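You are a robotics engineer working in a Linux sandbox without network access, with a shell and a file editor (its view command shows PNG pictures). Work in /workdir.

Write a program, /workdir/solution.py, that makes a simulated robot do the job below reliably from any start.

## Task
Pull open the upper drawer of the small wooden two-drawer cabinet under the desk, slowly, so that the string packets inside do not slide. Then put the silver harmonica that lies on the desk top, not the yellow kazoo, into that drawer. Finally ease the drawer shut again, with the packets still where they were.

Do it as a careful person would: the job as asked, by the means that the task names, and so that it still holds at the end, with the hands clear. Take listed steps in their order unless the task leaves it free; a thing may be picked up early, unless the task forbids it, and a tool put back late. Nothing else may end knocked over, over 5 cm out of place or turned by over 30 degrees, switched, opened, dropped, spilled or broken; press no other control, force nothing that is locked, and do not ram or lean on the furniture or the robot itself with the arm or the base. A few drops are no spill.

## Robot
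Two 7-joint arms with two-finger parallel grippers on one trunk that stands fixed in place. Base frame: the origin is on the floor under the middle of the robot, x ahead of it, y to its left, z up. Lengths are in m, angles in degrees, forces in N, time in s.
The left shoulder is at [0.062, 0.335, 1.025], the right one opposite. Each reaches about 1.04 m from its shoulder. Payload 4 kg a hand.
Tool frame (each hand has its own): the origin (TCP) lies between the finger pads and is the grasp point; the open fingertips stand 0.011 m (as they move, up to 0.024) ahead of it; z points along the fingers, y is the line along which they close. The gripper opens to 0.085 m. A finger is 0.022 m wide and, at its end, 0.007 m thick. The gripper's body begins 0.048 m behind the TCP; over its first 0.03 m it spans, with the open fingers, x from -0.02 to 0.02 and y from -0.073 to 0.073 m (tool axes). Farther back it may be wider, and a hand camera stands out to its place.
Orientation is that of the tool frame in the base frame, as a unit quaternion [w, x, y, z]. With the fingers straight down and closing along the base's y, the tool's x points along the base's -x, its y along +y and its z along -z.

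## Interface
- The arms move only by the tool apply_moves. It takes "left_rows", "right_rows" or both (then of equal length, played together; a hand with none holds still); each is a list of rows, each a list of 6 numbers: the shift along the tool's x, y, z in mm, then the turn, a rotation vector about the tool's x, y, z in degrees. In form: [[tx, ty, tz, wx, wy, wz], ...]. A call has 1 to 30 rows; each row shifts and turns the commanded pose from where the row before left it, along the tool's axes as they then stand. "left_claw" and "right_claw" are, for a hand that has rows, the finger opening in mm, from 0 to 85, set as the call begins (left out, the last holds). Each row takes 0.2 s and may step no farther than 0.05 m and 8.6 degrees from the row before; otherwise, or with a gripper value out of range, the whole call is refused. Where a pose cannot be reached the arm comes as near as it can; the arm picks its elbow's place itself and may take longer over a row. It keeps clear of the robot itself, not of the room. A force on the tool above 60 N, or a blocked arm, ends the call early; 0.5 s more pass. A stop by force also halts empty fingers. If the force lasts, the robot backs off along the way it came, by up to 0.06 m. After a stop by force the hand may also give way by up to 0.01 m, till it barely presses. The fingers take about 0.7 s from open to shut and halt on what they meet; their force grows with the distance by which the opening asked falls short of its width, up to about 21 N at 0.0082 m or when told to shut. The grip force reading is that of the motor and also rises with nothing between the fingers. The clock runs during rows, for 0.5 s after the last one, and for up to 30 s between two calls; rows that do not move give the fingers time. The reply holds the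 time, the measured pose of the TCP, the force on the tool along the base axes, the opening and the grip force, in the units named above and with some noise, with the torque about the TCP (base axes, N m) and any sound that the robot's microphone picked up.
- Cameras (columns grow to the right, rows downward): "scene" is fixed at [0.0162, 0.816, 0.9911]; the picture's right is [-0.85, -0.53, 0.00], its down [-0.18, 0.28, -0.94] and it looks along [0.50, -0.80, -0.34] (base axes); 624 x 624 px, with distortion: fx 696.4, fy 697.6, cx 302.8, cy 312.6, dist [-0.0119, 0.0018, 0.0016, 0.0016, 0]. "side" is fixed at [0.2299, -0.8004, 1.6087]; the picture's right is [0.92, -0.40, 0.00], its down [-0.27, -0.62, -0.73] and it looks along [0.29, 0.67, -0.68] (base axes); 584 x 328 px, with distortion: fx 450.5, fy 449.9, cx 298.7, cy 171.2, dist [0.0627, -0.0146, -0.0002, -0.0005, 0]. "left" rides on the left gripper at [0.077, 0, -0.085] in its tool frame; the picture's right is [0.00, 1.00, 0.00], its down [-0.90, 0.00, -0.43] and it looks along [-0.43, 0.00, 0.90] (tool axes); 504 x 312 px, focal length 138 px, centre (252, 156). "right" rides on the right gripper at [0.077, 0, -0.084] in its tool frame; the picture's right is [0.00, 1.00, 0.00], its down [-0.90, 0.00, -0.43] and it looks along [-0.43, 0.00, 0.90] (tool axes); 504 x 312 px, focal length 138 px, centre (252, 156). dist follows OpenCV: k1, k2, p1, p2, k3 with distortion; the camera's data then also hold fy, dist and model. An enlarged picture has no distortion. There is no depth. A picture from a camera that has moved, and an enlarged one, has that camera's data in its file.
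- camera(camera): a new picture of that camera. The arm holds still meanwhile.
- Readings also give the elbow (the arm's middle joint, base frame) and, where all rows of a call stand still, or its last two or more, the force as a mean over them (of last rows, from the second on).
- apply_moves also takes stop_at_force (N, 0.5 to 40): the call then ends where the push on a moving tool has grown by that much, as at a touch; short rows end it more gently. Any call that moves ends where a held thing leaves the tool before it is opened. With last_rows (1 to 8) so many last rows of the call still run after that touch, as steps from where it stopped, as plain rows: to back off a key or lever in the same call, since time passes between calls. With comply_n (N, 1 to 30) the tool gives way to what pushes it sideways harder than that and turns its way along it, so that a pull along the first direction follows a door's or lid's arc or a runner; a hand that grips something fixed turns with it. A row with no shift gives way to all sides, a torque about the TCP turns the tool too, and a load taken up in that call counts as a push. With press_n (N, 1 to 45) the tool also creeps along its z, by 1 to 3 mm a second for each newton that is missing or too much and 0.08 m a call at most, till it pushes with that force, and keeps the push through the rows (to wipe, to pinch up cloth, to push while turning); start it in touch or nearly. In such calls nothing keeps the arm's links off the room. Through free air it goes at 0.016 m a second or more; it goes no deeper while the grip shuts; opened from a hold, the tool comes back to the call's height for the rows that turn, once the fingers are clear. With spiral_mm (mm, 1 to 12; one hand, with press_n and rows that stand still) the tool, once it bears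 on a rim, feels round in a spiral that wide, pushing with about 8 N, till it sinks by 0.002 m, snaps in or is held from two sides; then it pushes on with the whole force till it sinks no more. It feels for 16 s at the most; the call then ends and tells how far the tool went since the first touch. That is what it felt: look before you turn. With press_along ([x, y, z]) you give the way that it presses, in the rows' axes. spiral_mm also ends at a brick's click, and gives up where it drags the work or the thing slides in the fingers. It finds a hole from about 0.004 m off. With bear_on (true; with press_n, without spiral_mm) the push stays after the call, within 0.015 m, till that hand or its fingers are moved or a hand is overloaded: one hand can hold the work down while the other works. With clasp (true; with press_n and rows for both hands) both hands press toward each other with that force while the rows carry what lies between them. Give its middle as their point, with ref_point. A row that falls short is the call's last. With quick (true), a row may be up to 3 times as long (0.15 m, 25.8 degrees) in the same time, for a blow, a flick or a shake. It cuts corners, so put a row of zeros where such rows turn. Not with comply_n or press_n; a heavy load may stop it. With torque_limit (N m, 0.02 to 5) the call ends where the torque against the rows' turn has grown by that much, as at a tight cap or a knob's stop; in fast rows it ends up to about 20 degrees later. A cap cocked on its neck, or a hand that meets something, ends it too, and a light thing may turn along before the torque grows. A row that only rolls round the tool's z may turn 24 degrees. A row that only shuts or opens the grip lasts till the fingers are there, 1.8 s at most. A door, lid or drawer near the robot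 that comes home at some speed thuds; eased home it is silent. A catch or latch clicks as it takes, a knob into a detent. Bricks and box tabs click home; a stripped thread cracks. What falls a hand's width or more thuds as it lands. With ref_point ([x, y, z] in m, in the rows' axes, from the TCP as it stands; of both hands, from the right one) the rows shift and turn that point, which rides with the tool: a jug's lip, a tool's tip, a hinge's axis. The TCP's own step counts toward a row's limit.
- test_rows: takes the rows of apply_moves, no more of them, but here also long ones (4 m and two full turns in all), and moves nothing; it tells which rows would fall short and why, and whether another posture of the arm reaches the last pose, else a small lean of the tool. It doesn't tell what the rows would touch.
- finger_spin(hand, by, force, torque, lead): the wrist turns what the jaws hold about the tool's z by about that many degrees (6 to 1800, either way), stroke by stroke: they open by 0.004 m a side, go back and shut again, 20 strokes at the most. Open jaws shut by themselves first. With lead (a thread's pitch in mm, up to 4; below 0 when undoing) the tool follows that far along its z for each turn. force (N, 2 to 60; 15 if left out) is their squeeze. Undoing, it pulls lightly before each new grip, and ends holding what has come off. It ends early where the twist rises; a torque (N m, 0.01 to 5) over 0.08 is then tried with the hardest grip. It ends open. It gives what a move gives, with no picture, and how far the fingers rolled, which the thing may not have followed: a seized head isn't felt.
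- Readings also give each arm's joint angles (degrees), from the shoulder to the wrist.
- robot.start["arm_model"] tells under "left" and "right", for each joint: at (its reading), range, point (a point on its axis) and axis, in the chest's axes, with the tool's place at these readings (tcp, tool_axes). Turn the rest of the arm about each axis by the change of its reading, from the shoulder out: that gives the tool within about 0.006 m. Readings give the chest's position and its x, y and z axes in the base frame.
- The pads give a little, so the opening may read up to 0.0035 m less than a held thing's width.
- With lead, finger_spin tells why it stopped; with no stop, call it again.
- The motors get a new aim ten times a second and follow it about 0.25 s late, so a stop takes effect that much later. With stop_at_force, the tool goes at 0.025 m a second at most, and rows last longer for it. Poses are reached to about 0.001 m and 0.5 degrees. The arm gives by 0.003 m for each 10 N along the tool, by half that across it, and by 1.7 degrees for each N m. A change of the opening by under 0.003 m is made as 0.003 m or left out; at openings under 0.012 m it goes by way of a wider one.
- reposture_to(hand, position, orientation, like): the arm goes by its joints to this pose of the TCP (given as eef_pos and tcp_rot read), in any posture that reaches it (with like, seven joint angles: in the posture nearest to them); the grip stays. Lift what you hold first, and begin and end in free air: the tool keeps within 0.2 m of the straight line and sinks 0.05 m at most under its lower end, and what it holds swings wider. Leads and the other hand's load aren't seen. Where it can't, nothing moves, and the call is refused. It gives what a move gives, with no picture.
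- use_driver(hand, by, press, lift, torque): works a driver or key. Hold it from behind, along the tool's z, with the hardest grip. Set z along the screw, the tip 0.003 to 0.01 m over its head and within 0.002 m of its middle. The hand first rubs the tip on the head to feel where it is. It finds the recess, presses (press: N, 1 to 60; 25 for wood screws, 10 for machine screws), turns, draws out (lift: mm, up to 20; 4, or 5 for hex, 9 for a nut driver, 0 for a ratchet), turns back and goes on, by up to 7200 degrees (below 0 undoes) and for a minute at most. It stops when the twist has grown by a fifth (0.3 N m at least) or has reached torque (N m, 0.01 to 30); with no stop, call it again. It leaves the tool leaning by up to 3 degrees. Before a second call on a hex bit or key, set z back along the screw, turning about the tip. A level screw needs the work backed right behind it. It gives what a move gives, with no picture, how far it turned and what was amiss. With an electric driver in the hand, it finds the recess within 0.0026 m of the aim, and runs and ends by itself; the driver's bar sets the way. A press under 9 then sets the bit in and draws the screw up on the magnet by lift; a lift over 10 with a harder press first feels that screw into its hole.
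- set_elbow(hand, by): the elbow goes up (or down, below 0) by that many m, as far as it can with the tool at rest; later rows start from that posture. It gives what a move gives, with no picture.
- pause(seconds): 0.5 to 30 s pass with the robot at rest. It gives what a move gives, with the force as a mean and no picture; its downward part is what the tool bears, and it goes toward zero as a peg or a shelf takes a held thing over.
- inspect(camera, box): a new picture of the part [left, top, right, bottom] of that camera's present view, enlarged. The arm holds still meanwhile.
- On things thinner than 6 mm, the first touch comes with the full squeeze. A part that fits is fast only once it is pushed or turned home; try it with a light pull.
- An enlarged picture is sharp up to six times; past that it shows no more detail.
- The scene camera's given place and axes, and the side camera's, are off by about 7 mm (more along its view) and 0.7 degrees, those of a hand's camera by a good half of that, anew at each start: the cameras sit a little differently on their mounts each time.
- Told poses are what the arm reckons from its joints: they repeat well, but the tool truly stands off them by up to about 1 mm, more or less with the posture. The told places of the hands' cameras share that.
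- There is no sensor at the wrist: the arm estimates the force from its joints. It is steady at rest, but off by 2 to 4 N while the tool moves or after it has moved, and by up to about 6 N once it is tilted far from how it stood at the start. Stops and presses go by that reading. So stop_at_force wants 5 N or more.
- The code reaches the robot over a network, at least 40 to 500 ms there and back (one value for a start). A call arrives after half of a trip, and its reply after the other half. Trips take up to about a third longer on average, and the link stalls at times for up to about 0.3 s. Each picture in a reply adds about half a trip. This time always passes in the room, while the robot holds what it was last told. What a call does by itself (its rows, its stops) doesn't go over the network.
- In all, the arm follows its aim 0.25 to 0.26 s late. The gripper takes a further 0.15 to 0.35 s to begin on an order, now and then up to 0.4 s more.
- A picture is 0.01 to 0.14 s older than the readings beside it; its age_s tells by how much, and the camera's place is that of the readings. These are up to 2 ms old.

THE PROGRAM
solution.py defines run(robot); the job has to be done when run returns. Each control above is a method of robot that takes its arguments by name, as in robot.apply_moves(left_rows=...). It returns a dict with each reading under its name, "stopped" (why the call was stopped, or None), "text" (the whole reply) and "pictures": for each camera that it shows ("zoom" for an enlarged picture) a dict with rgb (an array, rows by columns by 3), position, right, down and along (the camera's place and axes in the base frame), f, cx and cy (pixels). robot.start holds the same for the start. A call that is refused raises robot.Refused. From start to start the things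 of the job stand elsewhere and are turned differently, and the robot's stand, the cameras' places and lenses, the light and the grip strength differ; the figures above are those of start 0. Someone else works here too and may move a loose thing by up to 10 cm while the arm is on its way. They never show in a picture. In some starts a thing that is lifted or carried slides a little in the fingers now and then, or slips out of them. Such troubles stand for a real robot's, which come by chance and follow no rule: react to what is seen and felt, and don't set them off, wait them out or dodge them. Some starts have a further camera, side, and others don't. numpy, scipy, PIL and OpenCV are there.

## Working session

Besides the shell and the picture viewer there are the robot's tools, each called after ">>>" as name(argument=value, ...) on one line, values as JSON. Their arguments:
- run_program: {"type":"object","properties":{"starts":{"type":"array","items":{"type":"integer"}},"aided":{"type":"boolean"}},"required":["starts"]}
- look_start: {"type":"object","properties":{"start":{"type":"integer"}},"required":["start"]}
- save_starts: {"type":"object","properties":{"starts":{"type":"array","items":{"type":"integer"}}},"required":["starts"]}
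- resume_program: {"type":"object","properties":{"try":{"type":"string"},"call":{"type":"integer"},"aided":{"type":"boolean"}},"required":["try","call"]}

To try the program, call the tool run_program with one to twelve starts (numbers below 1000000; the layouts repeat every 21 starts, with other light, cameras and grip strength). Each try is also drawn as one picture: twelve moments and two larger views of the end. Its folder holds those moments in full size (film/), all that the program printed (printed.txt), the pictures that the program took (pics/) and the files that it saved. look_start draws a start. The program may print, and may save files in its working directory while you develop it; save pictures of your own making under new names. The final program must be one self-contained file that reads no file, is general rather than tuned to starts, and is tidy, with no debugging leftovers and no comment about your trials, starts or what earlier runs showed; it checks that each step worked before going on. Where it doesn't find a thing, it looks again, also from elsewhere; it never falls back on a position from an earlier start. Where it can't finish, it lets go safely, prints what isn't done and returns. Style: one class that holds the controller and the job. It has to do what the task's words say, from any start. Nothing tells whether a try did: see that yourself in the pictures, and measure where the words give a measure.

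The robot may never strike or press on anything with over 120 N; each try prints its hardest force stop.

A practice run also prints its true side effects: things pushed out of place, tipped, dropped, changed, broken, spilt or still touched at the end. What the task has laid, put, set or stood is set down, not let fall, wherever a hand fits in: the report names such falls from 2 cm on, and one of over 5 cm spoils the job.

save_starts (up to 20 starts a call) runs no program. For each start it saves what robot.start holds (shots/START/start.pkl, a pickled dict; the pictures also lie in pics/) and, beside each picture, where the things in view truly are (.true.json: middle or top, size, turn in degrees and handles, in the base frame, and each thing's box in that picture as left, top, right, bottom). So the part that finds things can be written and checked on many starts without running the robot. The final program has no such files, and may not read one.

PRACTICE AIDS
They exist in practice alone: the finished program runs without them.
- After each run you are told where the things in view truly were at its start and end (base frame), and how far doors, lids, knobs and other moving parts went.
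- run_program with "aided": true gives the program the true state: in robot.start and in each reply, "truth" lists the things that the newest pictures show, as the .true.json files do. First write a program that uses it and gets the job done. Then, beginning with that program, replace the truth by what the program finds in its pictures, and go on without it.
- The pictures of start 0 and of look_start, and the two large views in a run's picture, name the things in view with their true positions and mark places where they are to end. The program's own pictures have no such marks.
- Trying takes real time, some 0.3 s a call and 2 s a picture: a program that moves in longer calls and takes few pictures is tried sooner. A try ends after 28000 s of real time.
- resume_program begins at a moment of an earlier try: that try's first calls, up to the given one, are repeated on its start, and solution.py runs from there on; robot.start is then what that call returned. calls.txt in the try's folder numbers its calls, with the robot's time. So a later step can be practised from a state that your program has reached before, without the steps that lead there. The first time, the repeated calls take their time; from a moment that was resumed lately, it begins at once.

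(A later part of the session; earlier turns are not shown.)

View /workdir/viz/m_scene.png

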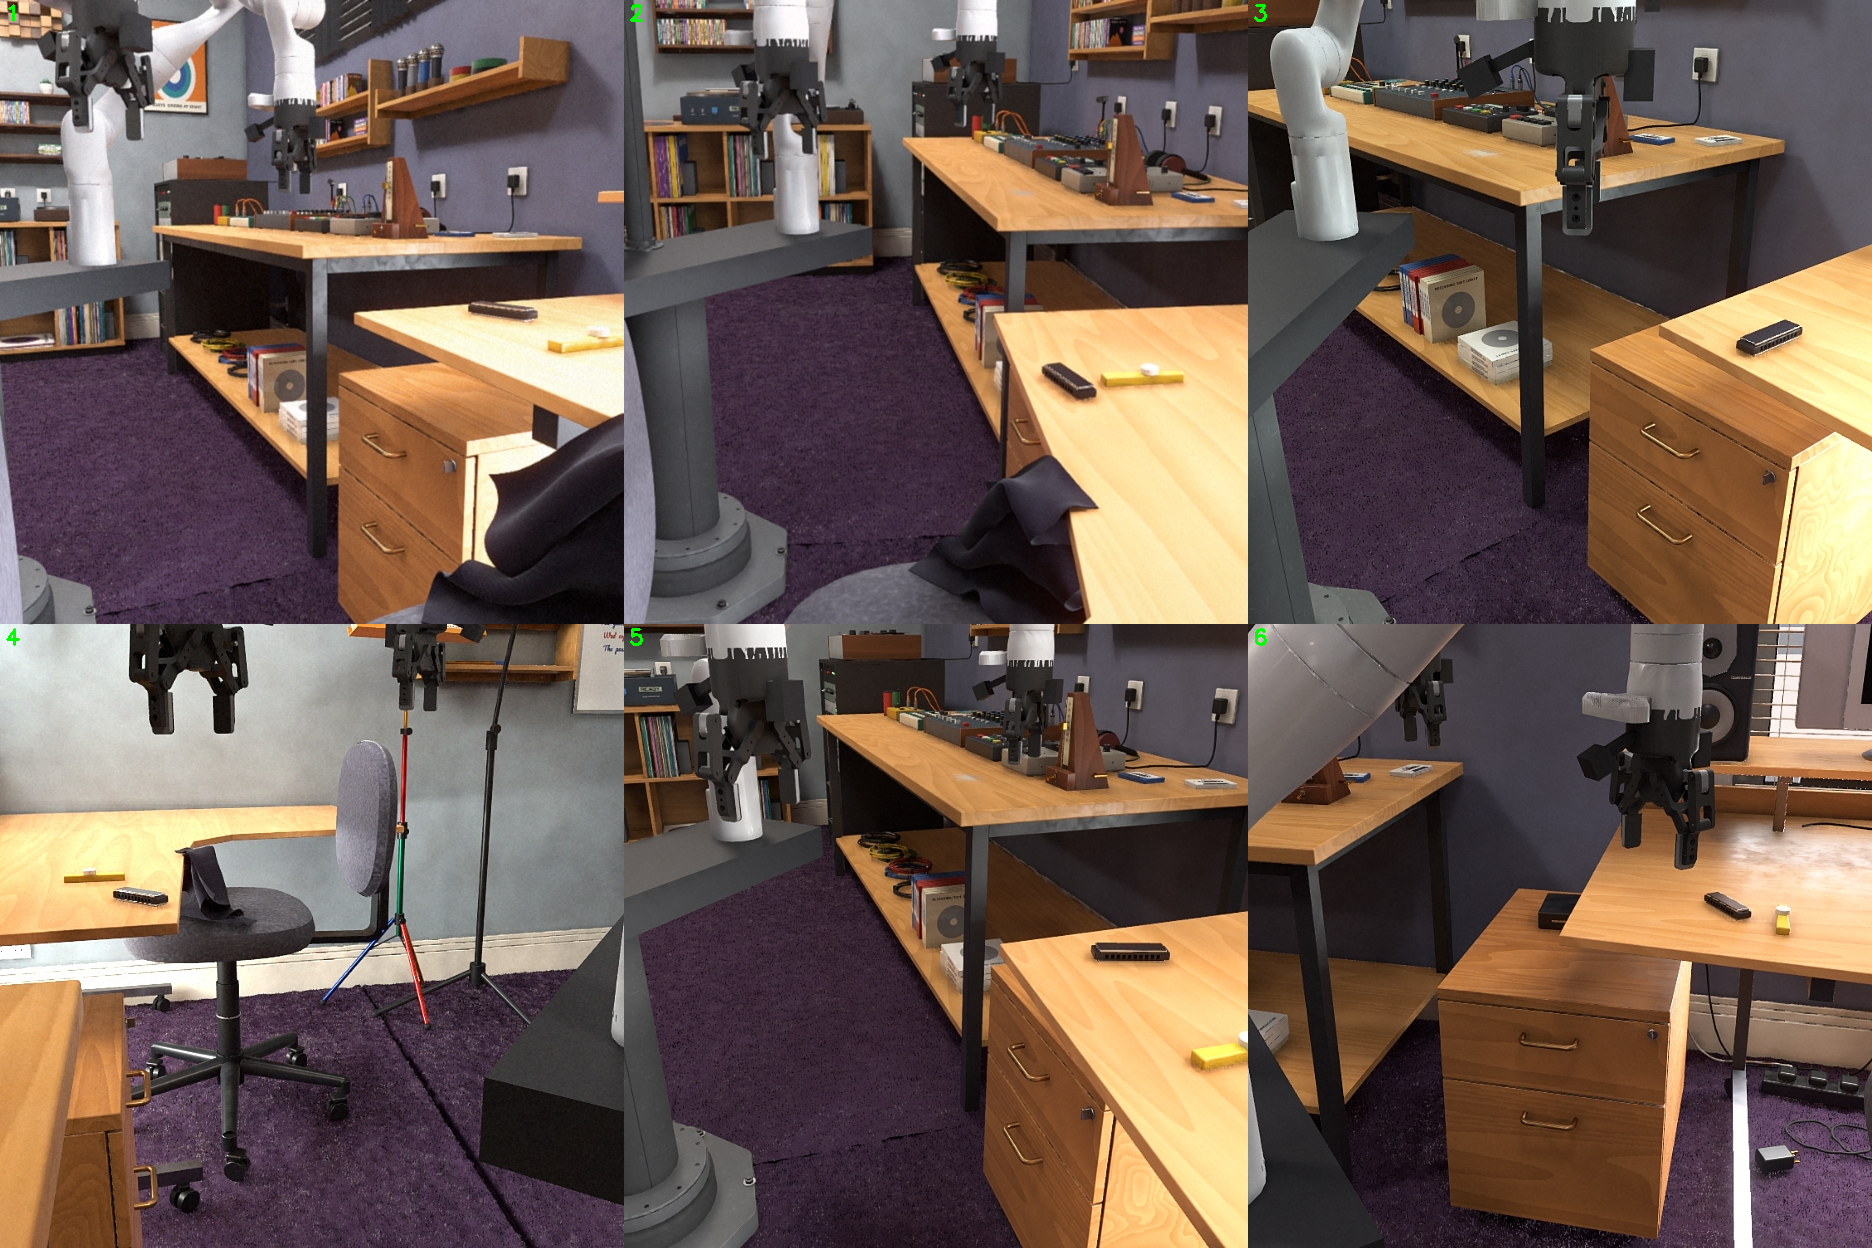

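View /workdir/viz/m_side.png

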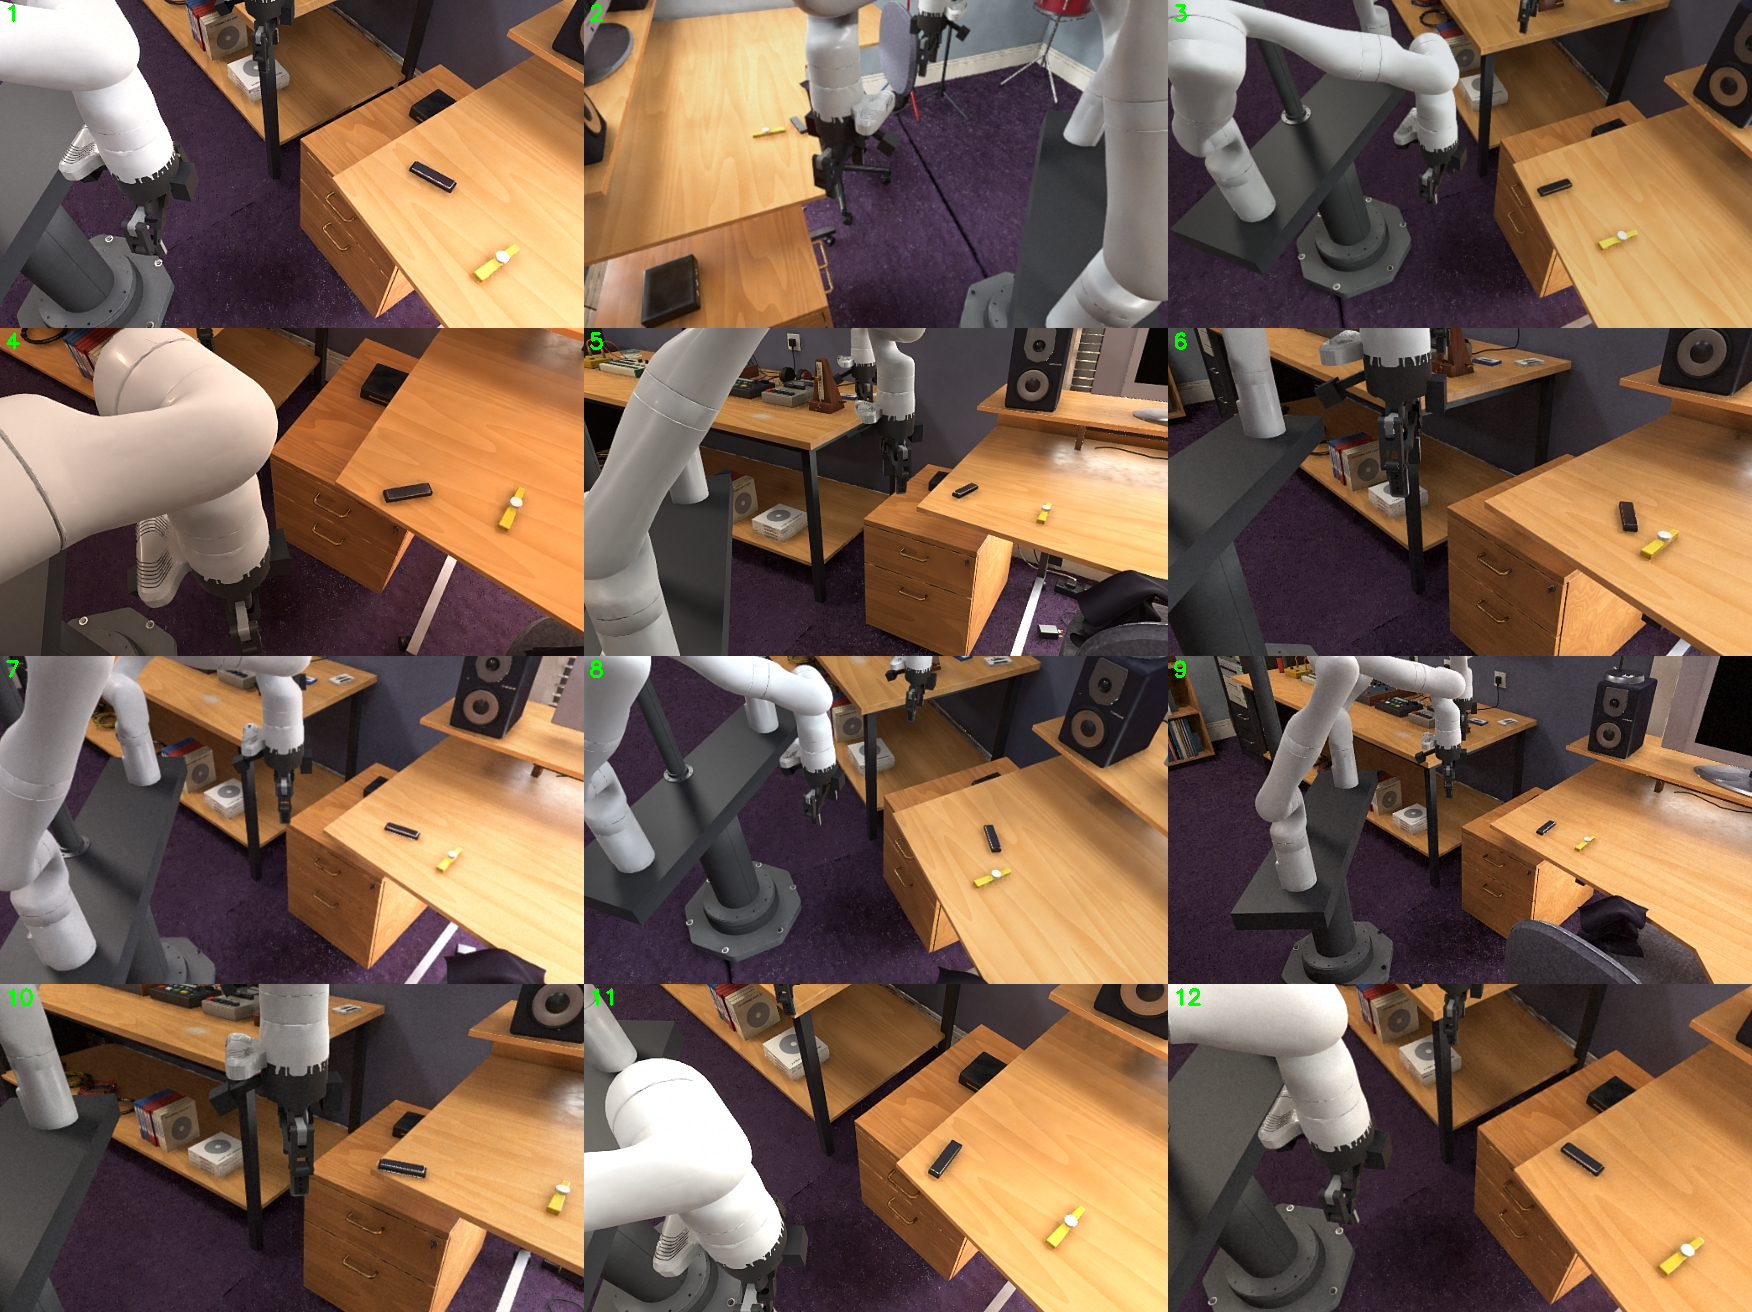

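View /workdir/viz/m_right.png

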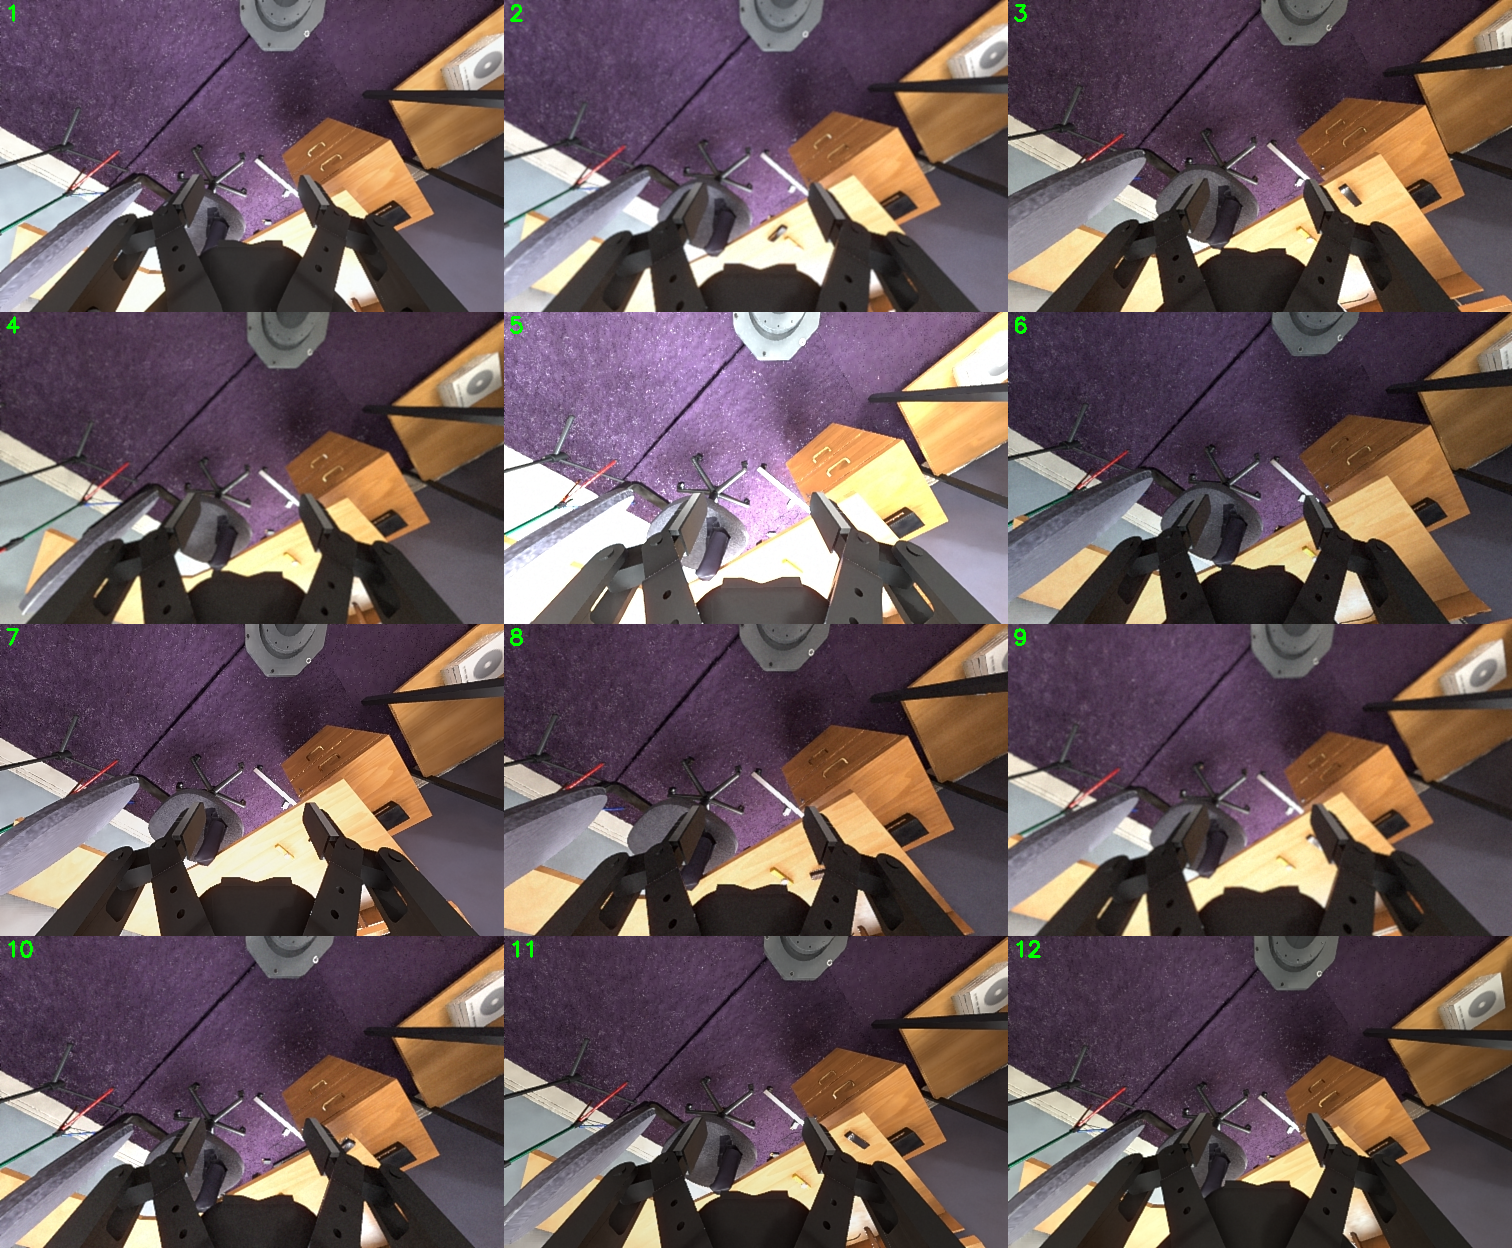

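```bash
cd /workdir; cat > kin.py <<'E'
import numpy as np, pickle, json, glob
from scipy.spatial.transform import Rotation as Rot
def truth(s):
    T={}
    for f in glob.glob(f'shots/{s}/pics/*.true.json'):
        for t in json.load(open(f))['things']: T[t['name']]=t
    return T
def start(s): return pickle.load(open(f'shots/{s}/start.pkl','rb'))
if __name__=='__main__':
    d=start(0); m=d['arm_model']['left']; P=np.array(m['point'])
    print(np.linalg.norm(P[3]-P[1]),np.linalg.norm(P[5]-P[3]),np.linalg.norm(np.array(m['tcp'])-P[5]))
    S={'L':np.array([0.062,0.335,1.025]),'R':np.array([0.062,-0.335,1.025])}
    for s in range(21):
        T=truth(s); h=np.array(T['top pedestal drawer']['handles'][0]); ax=np.array([-1,-1,0])/2**.5
        out=f'{s:2d} '
        for a in 'LR':
            for el,yaw in((30,0),(30,20),(40,0),(40,20)):
                y=np.radians(45+(-yaw if a=='L' else yaw*0.25)); e=np.radians(el)
                z=np.array([np.cos(e)*np.cos(y),np.cos(e)*np.sin(y),-np.sin(e)])
                out+=' %s %.3f/%.3f'%(a,np.linalg.norm(h-0.3095*z-S[a]),np.linalg.norm(h+0.3*ax-0.3095*z-S[a]))
        H=np.array(T['harmonica']['centre'])
        for a in 'LR':
            v=H-S[a]; az=np.degrees(np.arctan2(v[1],v[0]))
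            out+=' | %s %.3f mis %3.0f'%(a,np.linalg.norm(v),(T['harmonica']['yaw']-az+90)%180-90)
        print(out)
    for s in range(0,40,3):
        d=start(s)
        for a in('left','right'):
            p=d['pictures'][a]; q=d[a+'_tcp_rot']; R=Rot.from_quat(q[1:]+q[:1]).as_matrix()
            print(s,a,np.round(R.T@(p['position']-d[a+'_eef_pos']),4),np.round(R.T@p['along'],3),p['f'],p['rgb'].shape,end=' ;')
        print()
E
python3 kin.py
```

```text
0.420747299456574 0.3144656738024041 0.3095000646203487
 0  L 0.661/0.718 L 0.592/0.648 L 0.637/0.682 L 0.573/0.617 R 0.640/0.451 R 0.643/0.455 R 0.638/0.427 R 0.641/0.431 | L 0.977 mis  40 | R 0.996 mis  -2
 1  L 0.711/0.723 L 0.642/0.649 L 0.692/0.692 L 0.631/0.624 R 0.725/0.510 R 0.729/0.515 R 0.728/0.495 R 0.731/0.500 | L 0.947 mis -16 | R 1.060 mis -57
 2  L 0.671/0.685 L 0.606/0.613 L 0.652/0.652 L 0.593/0.586 R 0.720/0.503 R 0.723/0.506 R 0.723/0.488 R 0.725/0.491 | L 1.021 mis  -9 | R 0.986 mis -51
 3  L 0.661/0.718 L 0.592/0.648 L 0.637/0.682 L 0.573/0.617 R 0.640/0.451 R 0.643/0.455 R 0.638/0.427 R 0.641/0.431 | L 0.814 mis  66 | R 0.858 mis  15
 4  L 0.711/0.723 L 0.642/0.649 L 0.692/0.692 L 0.631/0.624 R 0.725/0.510 R 0.729/0.515 R 0.728/0.495 R 0.731/0.500 | L 0.901 mis  16 | R 0.952 mis -29
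 5  L 0.671/0.685 L 0.606/0.613 L 0.652/0.652 L 0.593/0.586 R 0.720/0.503 R 0.723/0.506 R 0.723/0.488 R 0.725/0.491 | L 0.870 mis  37 | R 1.019 mis  -6
 6  L 0.701/0.755 L 0.630/0.682 L 0.678/0.721 L 0.613/0.653 R 0.646/0.460 R 0.651/0.466 R 0.644/0.436 R 0.648/0.442 | L 0.997 mis -78 | R 1.001 mis  61
 7  L 0.661/0.718 L 0.592/0.648 L 0.637/0.682 L 0.573/0.617 R 0.640/0.451 R 0.643/0.455 R 0.638/0.427 R 0.641/0.431 | L 0.886 mis -12 | R 0.939 mis -58
 8  L 0.661/0.718 L 0.592/0.648 L 0.637/0.682 L 0.573/0.617 R 0.640/0.451 R 0.643/0.455 R 0.638/0.427 R 0.641/0.431 | L 0.950 mis -49 | R 1.014 mis  89
 9  L 0.701/0.755 L 0.630/0.682 L 0.678/0.721 L 0.613/0.653 R 0.646/0.460 R 0.651/0.466 R 0.644/0.436 R 0.648/0.442 | L 0.917 mis  70 | R 0.932 mis  25
10  L 0.752/0.764 L 0.681/0.688 L 0.735/0.735 L 0.671/0.664 R 0.734/0.522 R 0.740/0.529 R 0.736/0.507 R 0.741/0.514 | L 0.862 mis  -8 | R 0.922 mis -56
11  L 0.745/0.777 L 0.673/0.701 L 0.726/0.746 L 0.660/0.676 R 0.693/0.495 R 0.700/0.503 R 0.694/0.477 R 0.699/0.484 | L 0.873 mis  74 | R 0.927 mis  27
12  L 0.745/0.777 L 0.673/0.701 L 0.726/0.746 L 0.660/0.676 R 0.693/0.495 R 0.700/0.503 R 0.694/0.477 R 0.699/0.484 | L 0.896 mis -20 | R 0.976 mis -64
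13  L 0.711/0.723 L 0.642/0.649 L 0.692/0.692 L 0.631/0.624 R 0.725/0.510 R 0.729/0.515 R 0.728/0.495 R 0.731/0.500 | L 0.833 mis  38 | R 0.961 mis  -8
14  L 0.711/0.723 L 0.642/0.649 L 0.692/0.692 L 0.631/0.624 R 0.725/0.510 R 0.729/0.515 R 0.728/0.495 R 0.731/0.500 | L 0.889 mis -16 | R 0.954 mis -61
15  L 0.701/0.755 L 0.630/0.682 L 0.678/0.721 L 0.613/0.653 R 0.646/0.460 R 0.651/0.466 R 0.644/0.436 R 0.648/0.442 | L 0.984 mis  55 | R 1.056 mis  15
16  L 0.711/0.724 L 0.643/0.650 L 0.693/0.693 L 0.631/0.624 R 0.725/0.509 R 0.729/0.515 R 0.727/0.495 R 0.731/0.500 | L 0.887 mis -60 | R 0.988 mis  76
17  L 0.704/0.738 L 0.634/0.664 L 0.684/0.705 L 0.620/0.637 R 0.685/0.483 R 0.689/0.488 R 0.685/0.464 R 0.689/0.469 | L 0.837 mis  88 | R 0.924 mis  41
18  L 0.661/0.718 L 0.592/0.648 L 0.637/0.682 L 0.573/0.617 R 0.640/0.451 R 0.643/0.455 R 0.638/0.427 R 0.641/0.431 | L 0.837 mis  53 | R 1.037 mis  11
19  L 0.742/0.793 L 0.668/0.717 L 0.721/0.761 L 0.653/0.691 R 0.655/0.473 R 0.662/0.481 R 0.654/0.450 R 0.659/0.458 | L 0.877 mis  16 | R 0.941 mis -30
20  L 0.704/0.738 L 0.634/0.664 L 0.684/0.705 L 0.620/0.637 R 0.685/0.483 R 0.689/0.488 R 0.685/0.464 R 0.689/0.469 | L 0.886 mis   5 | R 0.886 mis -43
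0 left [ 0.0767  0.0003 -0.0838] [-0.43  -0.     0.903] 138.2 (312, 504, 3) ;0 right [ 0.0771  0.0001 -0.0851] [-0.431  0.     0.902] 138.2 (312, 504, 3) ;
3 left [ 0.0763 -0.0002 -0.0835] [-0.43   0.001  0.903] 138.2 (312, 504, 3) ;3 right [ 0.077   0.0002 -0.0855] [-0.429  0.     0.903] 138.2 (312, 504, 3) ;
6 left [ 0.0769  0.0002 -0.0838] [-0.432  0.001  0.902] 138.2 (312, 504, 3) ;6 right [ 0.0771 -0.0003 -0.0849] [-0.432  0.     0.902] 138.2 (312, 504, 3) ;
9 left [ 0.0774 -0.0007 -0.0834] [-0.429  0.001  0.903] 138.2 (312, 504, 3) ;9 right [ 0.0766 -0.     -0.0857] [-0.429  0.002  0.903] 138.2 (312, 504, 3) ;
12 left [ 0.0774 -0.0003 -0.0835] [-0.431 -0.001  0.903] 138.2 (312, 504, 3) ;12 right [ 0.0765  0.0003 -0.0857] [-0.43  -0.001  0.903] 138.2 (312, 504, 3) ;
15 left [ 0.0768 -0.0001 -0.0834] [-0.432 -0.001  0.902] 138.2 (312, 504, 3) ;15 right [ 0.0768 -0.0001 -0.0856] [-0.431  0.001  0.902] 138.2 (312, 504, 3) ;
18 left [ 0.0765 -0.0001 -0.0833] [-0.429  0.001  0.903] 138.2 (312, 504, 3) ;18 right [ 0.0771 -0.0002 -0.0859] [-0.429 -0.001  0.903] 138.2 (312, 504, 3) ;
21 left [ 0.0773 -0.0003 -0.0835] [-0.43   0.     0.903] 138.2 (312, 504, 3) ;21 right [ 0.0766  0.0001 -0.0855] [-0.429  0.     0.903] 138.2 (312, 504, 3) ;
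24 left [ 0.0766 -0.0001 -0.0837] [-0.431 -0.002  0.902] 138.2 (312, 504, 3) ;24 right [ 0.077   0.0003 -0.0851] [-0.43  -0.001  0.903] 138.2 (312, 504, 3) ;
27 left [ 0.0773 -0.     -0.0837] [-0.43  -0.001  0.903] 138.2 (312, 504, 3) ;27 right [ 0.0769 -0.0003 -0.0851] [-0.43  -0.001  0.903] 138.2 (312, 504, 3) ;
30 left [ 0.0773  0.     -0.0837] [-0.431  0.     0.902] 138.2 (312, 504, 3) ;30 right [ 0.0766 -0.0003 -0.0856] [-0.431  0.     0.902] 138.2 (312, 504, 3) ;
33 left [ 0.0772  0.0005 -0.084 ] [-0.429  0.001  0.903] 138.2 (312, 504, 3) ;33 right [ 0.0768  0.0001 -0.0852] [-0.43   0.001  0.903] 138.2 (312, 504, 3) ;
36 left [ 0.0767 -0.0003 -0.0837] [-0.431 -0.001  0.903] 138.2 (312, 504, 3) ;36 right [ 0.0769  0.0003 -0.0854] [-0.431 -0.001  0.902] 138.2 (312, 504, 3) ;
39 left [ 0.0767 -0.0003 -0.0837] [-0.429  0.001  0.903] 138.2 (312, 504, 3) ;39 right [ 0.0765  0.0004 -0.0853] [-0.429  0.     0.903] 138.2 (312, 504, 3) ;
```

```bash
cd /workdir; mkdir -p dev; cat > dev/base.py <<'E'
import numpy as np, cv2, pickle
from scipy.spatial.transform import Rotation as Rot
UP=np.array([0,0,1.])
def unit(v): v=np.asarray(v,float); return v/np.linalg.norm(v)
def frame(z,x):
    z=unit(z); x=unit(np.asarray(x,float)-z*np.dot(x,z)); return np.column_stack([x,np.cross(z,x),z])
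def heading(az,el):
    a,e=np.radians([az,el]); return np.array([np.cos(e)*np.cos(a),np.cos(e)*np.sin(a),-np.sin(e)])
def quat(R):
    q=Rot.from_matrix(R).as_quat(); return [float(q[3]),float(q[0]),float(q[1]),float(q[2])]
class X:
    def __init__(s,robot):
        s.r=robot; s.st=dict(robot.start); s.log=[]
    def call(s,name,**kw):
        o=getattr(s.r,name)(**kw); s.st.update({k:v for k,v in o.items()}); return o
    def pose(s,h):
        q=s.st[h+'_tcp_rot']; return np.array(s.st[h+'_eef_pos']),Rot.from_quat(list(q[1:])+[q[0]]).as_matrix()
    def rows(s,h,p,R,v=0.15,w=30):
        p0,R0=s.pose(h); rv=Rot.from_matrix(R0.T@R).as_rotvec()
        n=int(np.ceil(max(np.linalg.norm(p-p0)/v,np.degrees(np.linalg.norm(rv))/w)*np.pi/2/0.2))+1
        u=(1-np.cos(np.linspace(0,np.pi,n+1)))/2
        P=[p0+(p-p0)*k for k in u]; Rs=[R0@Rot.from_rotvec(rv*k).as_matrix() for k in u]
        return [list(map(float,np.r_[Rs[i].T@(P[i+1]-P[i])*1000,np.degrees(Rot.from_matrix(Rs[i].T@Rs[i+1]).as_rotvec())])) for i in range(n)]
    def move(s,h,p,R,v=0.15,w=30,claw=None,**kw):
        p=np.asarray(p,float); rows=s.rows(h,p,R,v,w)
        for i in range(0,len(rows),30):
            k={h+'_rows':rows[i:i+30]}
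            if claw is not None: k[h+'_claw']=claw
            o=s.call('apply_moves',**k,**kw)
            if o['stopped']: break
        s.show(h,p,R,o); return o
    def show(s,h,p,R,o):
        p1,R1=s.pose(h)
        print('t %.1f'%o['time'],h,'err',np.round((p1-p)*1000,1),'%.2f'%np.degrees(Rot.from_matrix(R1.T@R).magnitude()),'F',o[h+'_contact_force'],'w',o[h+'_gripper_width'],o[h+'_gripper_force'],'q',o[h+'_joint angles'],'elb',o[h+'_elbow'],o['stopped'],list(o.get('pictures',{})))
    def repost(s,h,p,R,**kw):
        o=s.call('reposture_to',hand=h,position=[float(x) for x in p],orientation=quat(R),**kw); s.show(h,np.asarray(p),R,o); return o
    def claw(s,h,w):
        o=s.call('apply_moves',**{h+'_rows':[[0]*6]*3,h+'_claw':w}); s.show(h,*s.pose(h),o); return o
    def pic(s,c): return s.call('camera',camera=c)['pictures'][c]
    def zoom(s,c,pic,P,half):
        d=np.asarray(P)-pic['position']; z=d@pic['along']
        u=pic['cx']+pic['f']*(d@pic['right'])/z; v=pic['cy']+pic['f']*(d@pic['down'])/z
        o=s.call('inspect',camera=c,box=[int(u-half),int(v-half*.62),int(u+half),int(v+half*.62)])
        z=o['pictures']['zoom']; print('zoom',{k:(v if k!='rgb' else v.shape) for k,v in z.items()}); return z
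    def thing(s,name):
        for t in s.st['truth'] if isinstance(s.st['truth'],list) else s.st['truth']['things']:
            if name in t['name']: return t
E
cat dev/base.py > solution.py; cat >> solution.py <<'E'
def run(robot):
    s=X(robot); print(robot.start['truth'])
    H=np.array(s.thing('drawer')['handles'][0]); ax=unit([-1,-1,0]); al=np.cross(UP,ax)
    h='right'
    R=frame(heading(45,55),-ax)
    print(s.repost(h,H+ax*0.3+UP*0.25,R)['text'])
    p=s.pic(h); s.zoom(h,p,H,80)
    R=frame(heading(45,30),-ax)
    s.move(h,H+ax*0.2+UP*0.1,R)
    p=s.pic(h); s.zoom(h,p,H,60)
    R=frame(heading(45,35),al)
    s.move(h,H-R[:,2]*0.1,R,claw=30)
    p=s.pic(h); s.zoom(h,p,H,80)
    o=s.move(h,H-R[:,2]*0.02,R,v=0.03,stop_at_force=6); print(o['text'])
    p=s.pic(h); s.zoom(h,p,H,60)
    p=s.pic('scene'); s.zoom('scene',p,H,80)
    p=s.pic('side')
    o=s.move(h,H,R,v=0.01,stop_at_force=6)
    p=s.pic('scene'); s.zoom('scene',p,H,80)
    print(s.claw(h,0)['text'])
    p=s.pic('scene'); s.zoom('scene',p,H,80)
    for k in range(1,4):
        o=s.move(h,H+ax*0.1*k,R,v=0.04); print(o['text']); print(o.get('truth'))
    s.claw(h,30)
    s.move(h,H+ax*0.3-R[:,2]*0.06,R,v=0.05)
    p=s.pic('side');p=s.pic('scene')
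    h='left'
    s.move(h,H+ax*0.1+UP*0.3+np.array([0.05,0,0]),s.pose(h)[1])
    p=s.pic(h); s.zoom(h,p,H+ax*0.12-UP*0.1,90)
    print(s.st['truth'])
E
```

```text
(no output)
```

>>> run_program(starts=[0], aided=true)

```text
start 0: the program ran to its end; ended at 58 s after 31 calls; force stops 0; side effects: none; picture: runs/003_start0/film.png
truly, at the start (base frame, m): top pedestal drawer middle [0.786, 0.322, 0.411], slid to 0.0 (shut 0.0, open 0.38); harmonica middle [0.934, 0.029, 0.709], turned -159.0 degrees; kazoo middle [0.951, -0.046, 0.711], turned -45.0 degrees
truly, at the end (base frame, m): top pedestal drawer middle [0.575, 0.11, 0.411], slid to 0.2987 (shut 0.0, open 0.38); harmonica middle [0.934, 0.029, 0.709], turned -159.0 degrees; pedestal top top [0.601, 0.136, 0.378], turned -45.0 degrees; string packet middle [0.568, 0.215, 0.393], turned -45.0 degrees; string packet middle [0.66, 0.123, 0.393], turned -43.0 degrees; string packet middle [0.66, 0.307, 0.393], turned -47.0 degrees; string packet middle [0.752, 0.215, 0.393], turned -47.0 degrees; drawer lock thumb turn middle [0.572, -0.146, 0.495], turned to -0.0 degrees (shut 0.0, open 90.0); string packet middle [0.66, 0.123, 0.387], turned -44.0 degrees; string packet middle [0.66, 0.123, 0.381], turned -49.0 degrees; string packet middle [0.568, 0.215, 0.387], turned -48.0 degrees; string packet middle [0.568, 0.215, 0.381], turned -45.0 degrees; kazoo middle [0.951, -0.046, 0.711], turned -45.0 degrees; string packet middle [0.752, 0.215, 0.387], turned -45.0 degrees; string packet middle [0.752, 0.215, 0.381], turned -45.0 degrees; string packet middle [0.66, 0.307, 0.387], turned -44.0 degrees
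truly, parts that move: top pedestal drawer slides from 0 (shut) to 380 (open) mm: 0 at the start, 0 to 298.7 on the way, 298.7 at the end; drawer lock thumb turn turns from 0 (shut) to 90 (open) degrees: -0 at the start, -0 to -0 on the way, -0 at the end; bottom pedestal drawer slides from 0 (shut) to 380 (open) mm: 0 at the start, 0 to 0 on the way, 0 at the end
.9027, 0.001 , 0.4302]), 'along': array([ 0.4302, -0.    , -0.9027]), 'f': 384.9, 'cx': 265.9, 'cy': 328.7, 'age_s': 0.056, 'rgb': (312, 504, 3)}
[{'name': 'top pedestal drawer', 'centre': [0.575, 0.11, 0.411], 'handles': [[0.423, -0.042, 0.465]], 'moves': 'slides', 'axis': [-0.71, -0.71, 0.0], 'now': 0.2987, 'shut_open': [0.0, 0.38]}, {'name': 'harmonica', 'centre': [0.934, 0.029, 0.709], 'size': [0.1, 0.027, 0.019], 'yaw': -159.0, 'tilt': 0, 'foot_top_z': [0.7, 0.719]}, {'name': 'pedestal top', 'top': [0.601, 0.136, 0.378], 'size': [0.34, 0.38], 'yaw': -45.0}, {'name': 'string packet', 'centre': [0.568, 0.215, 0.393], 'size': [0.11, 0.11, 0.006], 'yaw': -45.0, 'tilt': 0, 'foot_top_z': [0.39, 0.396]}, {'name': 'string packet', 'centre': [0.66, 0.123, 0.393], 'size': [0.11, 0.11, 0.006], 'yaw': -43.0, 'tilt': 0, 'foot_top_z': [0.39, 0.396]}, {'name': 'string packet', 'centre': [0.66, 0.307, 0.393], 'size': [0.11, 0.11, 0.006], 'yaw': -47.0, 'tilt': 0, 'foot_top_z': [0.39, 0.396]}, {'name': 'string packet', 'centre': [0.752, 0.215, 0.393], 'size': [0.11, 0.11, 0.006], 'yaw': -47.0, 'tilt': 0, 'foot_top_z': [0.39, 0.396]}, {'name': 'drawer lock thumb turn', 'centre': [0.572, -0.146, 0.495], 'handles': [[0.565, -0.156, 0.495]], 'moves': 'turns', 'axis': [0.71, 0.71, 0.0], 'pivot': [0.574, -0.147, 0.495], 'now': -0.0, 'shut_open': [0.0, 90.0]}, {'name': 'string packet', 'centre': [0.66, 0.123, 0.387], 'size': [0.11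, 0.11, 0.006], 'yaw': -44.0, 'tilt': 0, 'foot_top_z': [0.384, 0.39]}, {'name': 'string packet', 'centre': [0.66, 0.123, 0.381], 'size': [0.11, 0.11, 0.006], 'yaw': -49.0, 'tilt': 0, 'foot_top_z': [0.378, 0.384]}, {'name': 'string packet', 'centre': [0.568, 0.215, 0.387], 'size': [0.11, 0.11, 0.006], 'yaw': -48.0, 'tilt': 0, 'foot_top_z': [0.384, 0.39]}, {'name': 'string packet', 'centre': [0.568, 0.215, 0.381], 'size': [0.11, 0.11, 0.006], 'yaw': -45.0, 'tilt': 0, 'foot_top_z': [0.378, 0.384]}, {'name': 'kazoo', 'centre': [0.951, -0.046, 0.711], 'size': [0.024, 0.11, 0.023], 'yaw': -45.0, 'tilt': 0, 'foot_top_z': [0.7, 0.723]}, {'name': 'string packet', 'centre': [0.752, 0.215, 0.387], 'size': [0.11, 0.11, 0.006], 'yaw': -45.0, 'tilt': 0, 'foot_top_z': [0.384, 0.39]}, {'name': 'string packet', 'centre': [0.752, 0.215, 0.381], 'size': [0.11, 0.11, 0.006], 'yaw': -45.0, 'tilt': 0, 'foot_top_z': [0.378, 0.384]}, {'name': 'string packet', 'centre': [0.66, 0.307, 0.387], 'size': [0.11, 0.11, 0.006], 'yaw': -44.0, 'tilt': 0, 'foot_top_z': [0.384, 0.39]}]
```

```bash
cd /workdir; ls runs/003_start0 runs/003_start0/pics | head -70; cat runs/003_start0/calls.txt | cut -c1-150; grep -v -E "^\[\{|^(left|chest)" runs/003_start0/printed.txt | cut -c1-330
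```

```text
runs/003_start0:
calls.txt
film
film.png
pics
printed.txt
solution.py

runs/003_start0/pics:
000_left.json
000_left.png
000_right.json
000_right.png
000_scene.json
000_scene.png
000_side.json
000_side.png
003_right.json
003_right.png
004_zoom.json
004_zoom.png
006_right.json
006_right.png
007_zoom.json
007_zoom.png
010_right.json
010_right.png
011_zoom.json
011_zoom.png
014_right.json
014_right.png
015_zoom.json
015_zoom.png
016_scene.json
016_scene.png
017_zoom.json
017_zoom.png
018_side.json
018_side.png
020_scene.json
020_scene.png
021_zoom.json
021_zoom.png
023_scene.json
023_scene.png
024_zoom.json
024_zoom.png
033_side.json
033_side.png
034_scene.json
034_scene.png
036_left.json
036_left.png
037_zoom.json
037_zoom.png
1 6.7 s reposture_to
2 6.9 s camera
3 7.2 s inspect
4 10.3 s apply_moves
5 10.6 s camera
6 10.9 s inspect
7 16.8 s apply_moves
8 17.0 s camera
9 17.4 s inspect
10 22.9 s apply_moves
11 23.1 s camera
12 23.5 s inspect
13 23.9 s camera
14 24.2 s inspect
15 24.6 s camera
16 28.8 s apply_moves
17 29.0 s camera
18 29.4 s inspect
19 31.5 s apply_moves
20 31.8 s camera
21 32.1 s inspect
22 37.2 s apply_moves
23 42.1 s apply_moves
24 47.1 s apply_moves
25 49.3 s apply_moves
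26 52.2 s apply_moves
27 52.5 s camera
28 52.8 s camera
29 57.5 s apply_moves
30 57.8 s camera
31 58.1 s inspect
t 6.7 right err [0.2 0.1 0.1] 0.28 F [-0.4, 0.1, 1.9] w 0.0852 0.0 q [17.7, 56.0, -21.8, 135.4, -9.7, -43.6, 29.1] elb [0.3931, -0.2298, 1.262] None []
time: 6.7
right_eef_pos: [0.4221, -0.043, 0.7151]
right_tcp_rot: [-0.114, 0.882, 0.364, 0.276]
right_contact_force: [-0.4, 0.1, 1.9]
right_wrist_torque: [-0.42, 0.21, 0.01]
right_gripper_width: 0.0852
right_gripper_force: 0.0
right_joint angles: [17.7, 56.0, -21.8, 135.4, -9.7, -43.6, 29.1]
right_elbow: [0.3931, -0.2298, 1.262]
zoom {'position': array([ 0.4324, -0.0325,  0.8291]), 'right': array([ 7.060e-01, -7.082e-01,  4.000e-04]), 'down': array([-0.6988, -0.6967, -0.1621]), 'along': array([ 0.1152,  0.1142, -0.9867]), 'f': 435.2, 'cx': 255.2, 'cy': 397.0, 'age_s': 0.05, 'rgb': (312, 504, 3)}
t 10.3 right err [-0.2  0.1  0.2] 0.06 F [-1.2, -1.2, 2.3] w 0.0852 0.1 q [17.4, 95.4, -17.2, 110.7, 15.2, -78.2, 27.2] elb [0.4619, -0.21, 0.9872] None []
zoom {'position': array([0.4678, 0.003 , 0.6746]), 'right': array([ 7.069e-01, -7.073e-01,  1.000e-04]), 'down': array([-0.583 , -0.5828, -0.5661]), 'along': array([ 0.4004,  0.4   , -0.8244]), 'f': 574.7, 'cx': 252.0, 'cy': 299.5, 'age_s': 0.049, 'rgb': (312, 504, 3)}
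t 16.8 right err [0.  0.4 0.4] 0.36 F [0.1, -0.3, 2.8] w 0.0299 0.1 q [2.3, 111.6, -53.5, 86.2, 6.8, -47.2, -18.4] elb [0.4529, -0.322, 0.875] None []
zoom {'position': array([0.5808, 0.008 , 0.5719]), 'right': array([-0.4005, -0.4022, -0.8234]), 'down': array([-0.889 ,  0.3884,  0.2426]), 'along': array([ 0.2222,  0.8291, -0.513 ]), 'f': 435.2, 'cx': 248.8, 'cy': 179.6, 'age_s': 0.021, 'rgb': (312, 504, 3)}
t 22.9 right err [-0.6 -0.2 -0.1] 0.38 F [-1.1, -0.8, 3.8] w 0.0299 0.2 q [10.3, 115.3, -55.8, 65.8, 7.4, -34.6, -21.0] elb [0.4379, -0.269, 0.8499] None []
time: 22.9
right_eef_pos: [0.6218, 0.1572, 0.4764]
right_tcp_rot: [-0.427, 0.821, -0.337, 0.175]
right_contact_force: [-1.1, -0.8, 3.8]
right_wrist_torque: [-0.8, 0.31, 0.23]
right_gripper_width: 0.0299
right_gripper_force: 0.2
right_joint angles: [10.3, 115.3, -55.8, 65.8, 7.4, -34.6, -21.0]
right_elbow: [0.4379, -0.269, 0.8499]
right joints allow a turn about the tool's z of: [180.0, -280.0]
zoom {'position': array([0.6279, 0.054 , 0.5257]), 'right': array([-0.4022, -0.4086, -0.8192]), 'down': array([-0.8905,  0.3827,  0.2463]), 'along': array([ 0.2129,  0.8286, -0.5178]), 'f': 580.3, 'cx': 252.0, 'cy': 51.0, 'age_s': 0.038, 'rgb': (312, 504, 3)}
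zoom {'position': array([0.0162, 0.816 , 0.9911]), 'right': array([-0.8465, -0.5324,  0.    ]), 'down': array([-0.1784,  0.2836, -0.9422]), 'along': array([ 0.5016, -0.7976, -0.335 ]), 'f': 2705.7, 'cx': 798.0, 'cy': -231.2, 'age_s': 0.044, 'rgb': (624, 624, 3)}
t 28.8 right err [-1.1  0.1  0.6] 0.10 F [-2.2, -0.4, 2.6] w 0.0299 0.2 q [13.0, 116.5, -56.7, 60.0, 7.4, -32.0, -21.9] elb [0.4309, -0.2532, 0.8419] stopped in row 16 (right hand): the force on the tool changed by as much as was asked; the commanded pose now lies on the row's line, as far along as the tool got []
zoom {'position': array([0.0162, 0.816 , 0.9911]), 'right': array([-0.8465, -0.5324,  0.    ]), 'down': array([-0.1784,  0.2836, -0.9422]), 'along': array([ 0.5016, -0.7976, -0.335 ]), 'f': 2705.7, 'cx': 798.0, 'cy': -231.2, 'age_s': 0.043, 'rgb': (624, 624, 3)}
t 31.5 right err [0. 0. 0.] 0.00 F [-1.4, 0.2, 3.6] w 0.0095 21.0 q [13.1, 116.4, -56.6, 60.0, 7.4, -32.0, -21.8] elb [0.4312, -0.2521, 0.8421] None []
time: 31.5
right_eef_pos: [0.6332, 0.1693, 0.4661]
right_tcp_rot: [-0.427, 0.819, -0.339, 0.178]
right_contact_force: [-1.4, 0.2, 3.6]
right_mean force: [-2.03, -0.04, 2.99]
right_wrist_torque: [-0.62, 0.12, 0.19]
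right_gripper_width: 0.0095
right_gripper_force: 21.0
right_joint angles: [13.1, 116.4, -56.6, 60.0, 7.4, -32.0, -21.8]
right_elbow: [0.4312, -0.2521, 0.8421]
right joints allow a turn about the tool's z of: [180.0, -280.0]
zoom {'position': array([0.0162, 0.816 , 0.9911]), 'right': array([-0.8465, -0.5324,  0.    ]), 'down': array([-0.1784,  0.2836, -0.9422]), 'along': array([ 0.5016, -0.7976, -0.335 ]), 'f': 2705.7, 'cx': 798.0, 'cy': -231.2, 'age_s': 0.046, 'rgb': (624, 624, 3)}
t 37.2 right err [0.3 1.  1.1] 0.32 F [0.8, 4.7, 6.2] w 0.0095 20.6 q [3.2, 116.4, -49.3, 80.7, 14.0, -46.3, -24.9] elb [0.439, -0.3158, 0.842] None []
time: 37.2
right_eef_pos: [0.5636, 0.0993, 0.4661]
right_tcp_rot: [-0.427, 0.819, -0.338, 0.179]
right_contact_force: [0.8, 4.7, 6.2]
right_wrist_torque: [-0.89, 0.35, -0.13]
right_gripper_width: 0.0095
right_gripper_force: 20.6
right_joint angles: [3.2, 116.4, -49.3, 80.7, 14.0, -46.3, -24.9]
right_elbow: [0.439, -0.3158, 0.842]
right joints allow a turn about the tool's z of: [170.0, -260.0]
t 42.1 right err [-0.4  0.   1.2] 0.19 F [-0.4, 3.9, 7.1] w 0.0095 20.7 q [-4.7, 117.0, -39.8, 96.5, 21.0, -58.6, -27.9] elb [0.435, -0.3679, 0.8371] None []
time: 42.1
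right_eef_pos: [0.4922, 0.0276, 0.4662]
right_tcp_rot: [-0.426, 0.82, -0.338, 0.177]
right_contact_force: [-0.4, 3.9, 7.1]
right_wrist_torque: [-0.89, 0.17, -0.24]
right_gripper_width: 0.0095
right_gripper_force: 20.7
right_joint angles: [-4.7, 117.0, -39.8, 96.5, 21.0, -58.6, -27.9]
right_elbow: [0.435, -0.3679, 0.8371]
right joints allow a turn about the tool's z of: [160.0, -250.0]
t 47.1 right err [0.4 0.5 1. ] 0.18 F [1.3, 5.1, 8.2] w 0.0095 20.9 q [-14.1, 120.4, -30.0, 107.9, 30.3, -68.5, -26.7] elb [0.4121, -0.425, 0.815] None []
time: 47.1
right_eef_pos: [0.4223, -0.0426, 0.466]
right_tcp_rot: [-0.427, 0.82, -0.338, 0.177]
right_contact_force: [1.3, 5.1, 8.2]
right_wrist_torque: [-1.03, 0.37, 0.06]
right_gripper_width: 0.0095
right_gripper_force: 20.9
right_joint angles: [-14.1, 120.4, -30.0, 107.9, 30.3, -68.5, -26.7]
right_elbow: [0.4121, -0.425, 0.815]
right joints allow a turn about the tool's z of: [160.0, -230.0]
t 49.3 right err [0. 0. 0.] 0.00 F [-1.8, 0.8, 5.1] w 0.0299 0.1 q [-14.1, 120.4, -30.0, 108.0, 30.2, -68.6, -26.7] elb [0.4121, -0.425, 0.815] None []
t 52.2 right err [-1.4 -1.2 -1.4] 0.70 F [-1.9, 0.3, 4.2] w 0.0304 0.0 q [-19.1, 119.5, -24.8, 118.3, 33.1, -75.3, -24.2] elb [0.4051, -0.456, 0.8201] None []
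t 57.5 left err [-0.5  0.3  0.2] 0.00 F [-0.1, 1.7, -0.1] w 0.0852 0.0 q [43.0, 61.3, 43.4, 72.2, -42.8, 62.7, -175.6] elb [0.3359, 0.0821, 1.2229] None []
zoom {'position': array([0.5361, 0.0989, 0.8492]), 'right': array([-8.e-04,  1.e+00, -5.e-04]), 'down': array([0.9027, 0.001 , 0.4302]), 'along': array([ 0.4302, -0.    , -0.9027]), 'f': 384.9, 'cx': 265.9, 'cy': 328.7, 'age_s': 0.056, 'rgb': (312, 504, 3)}
```

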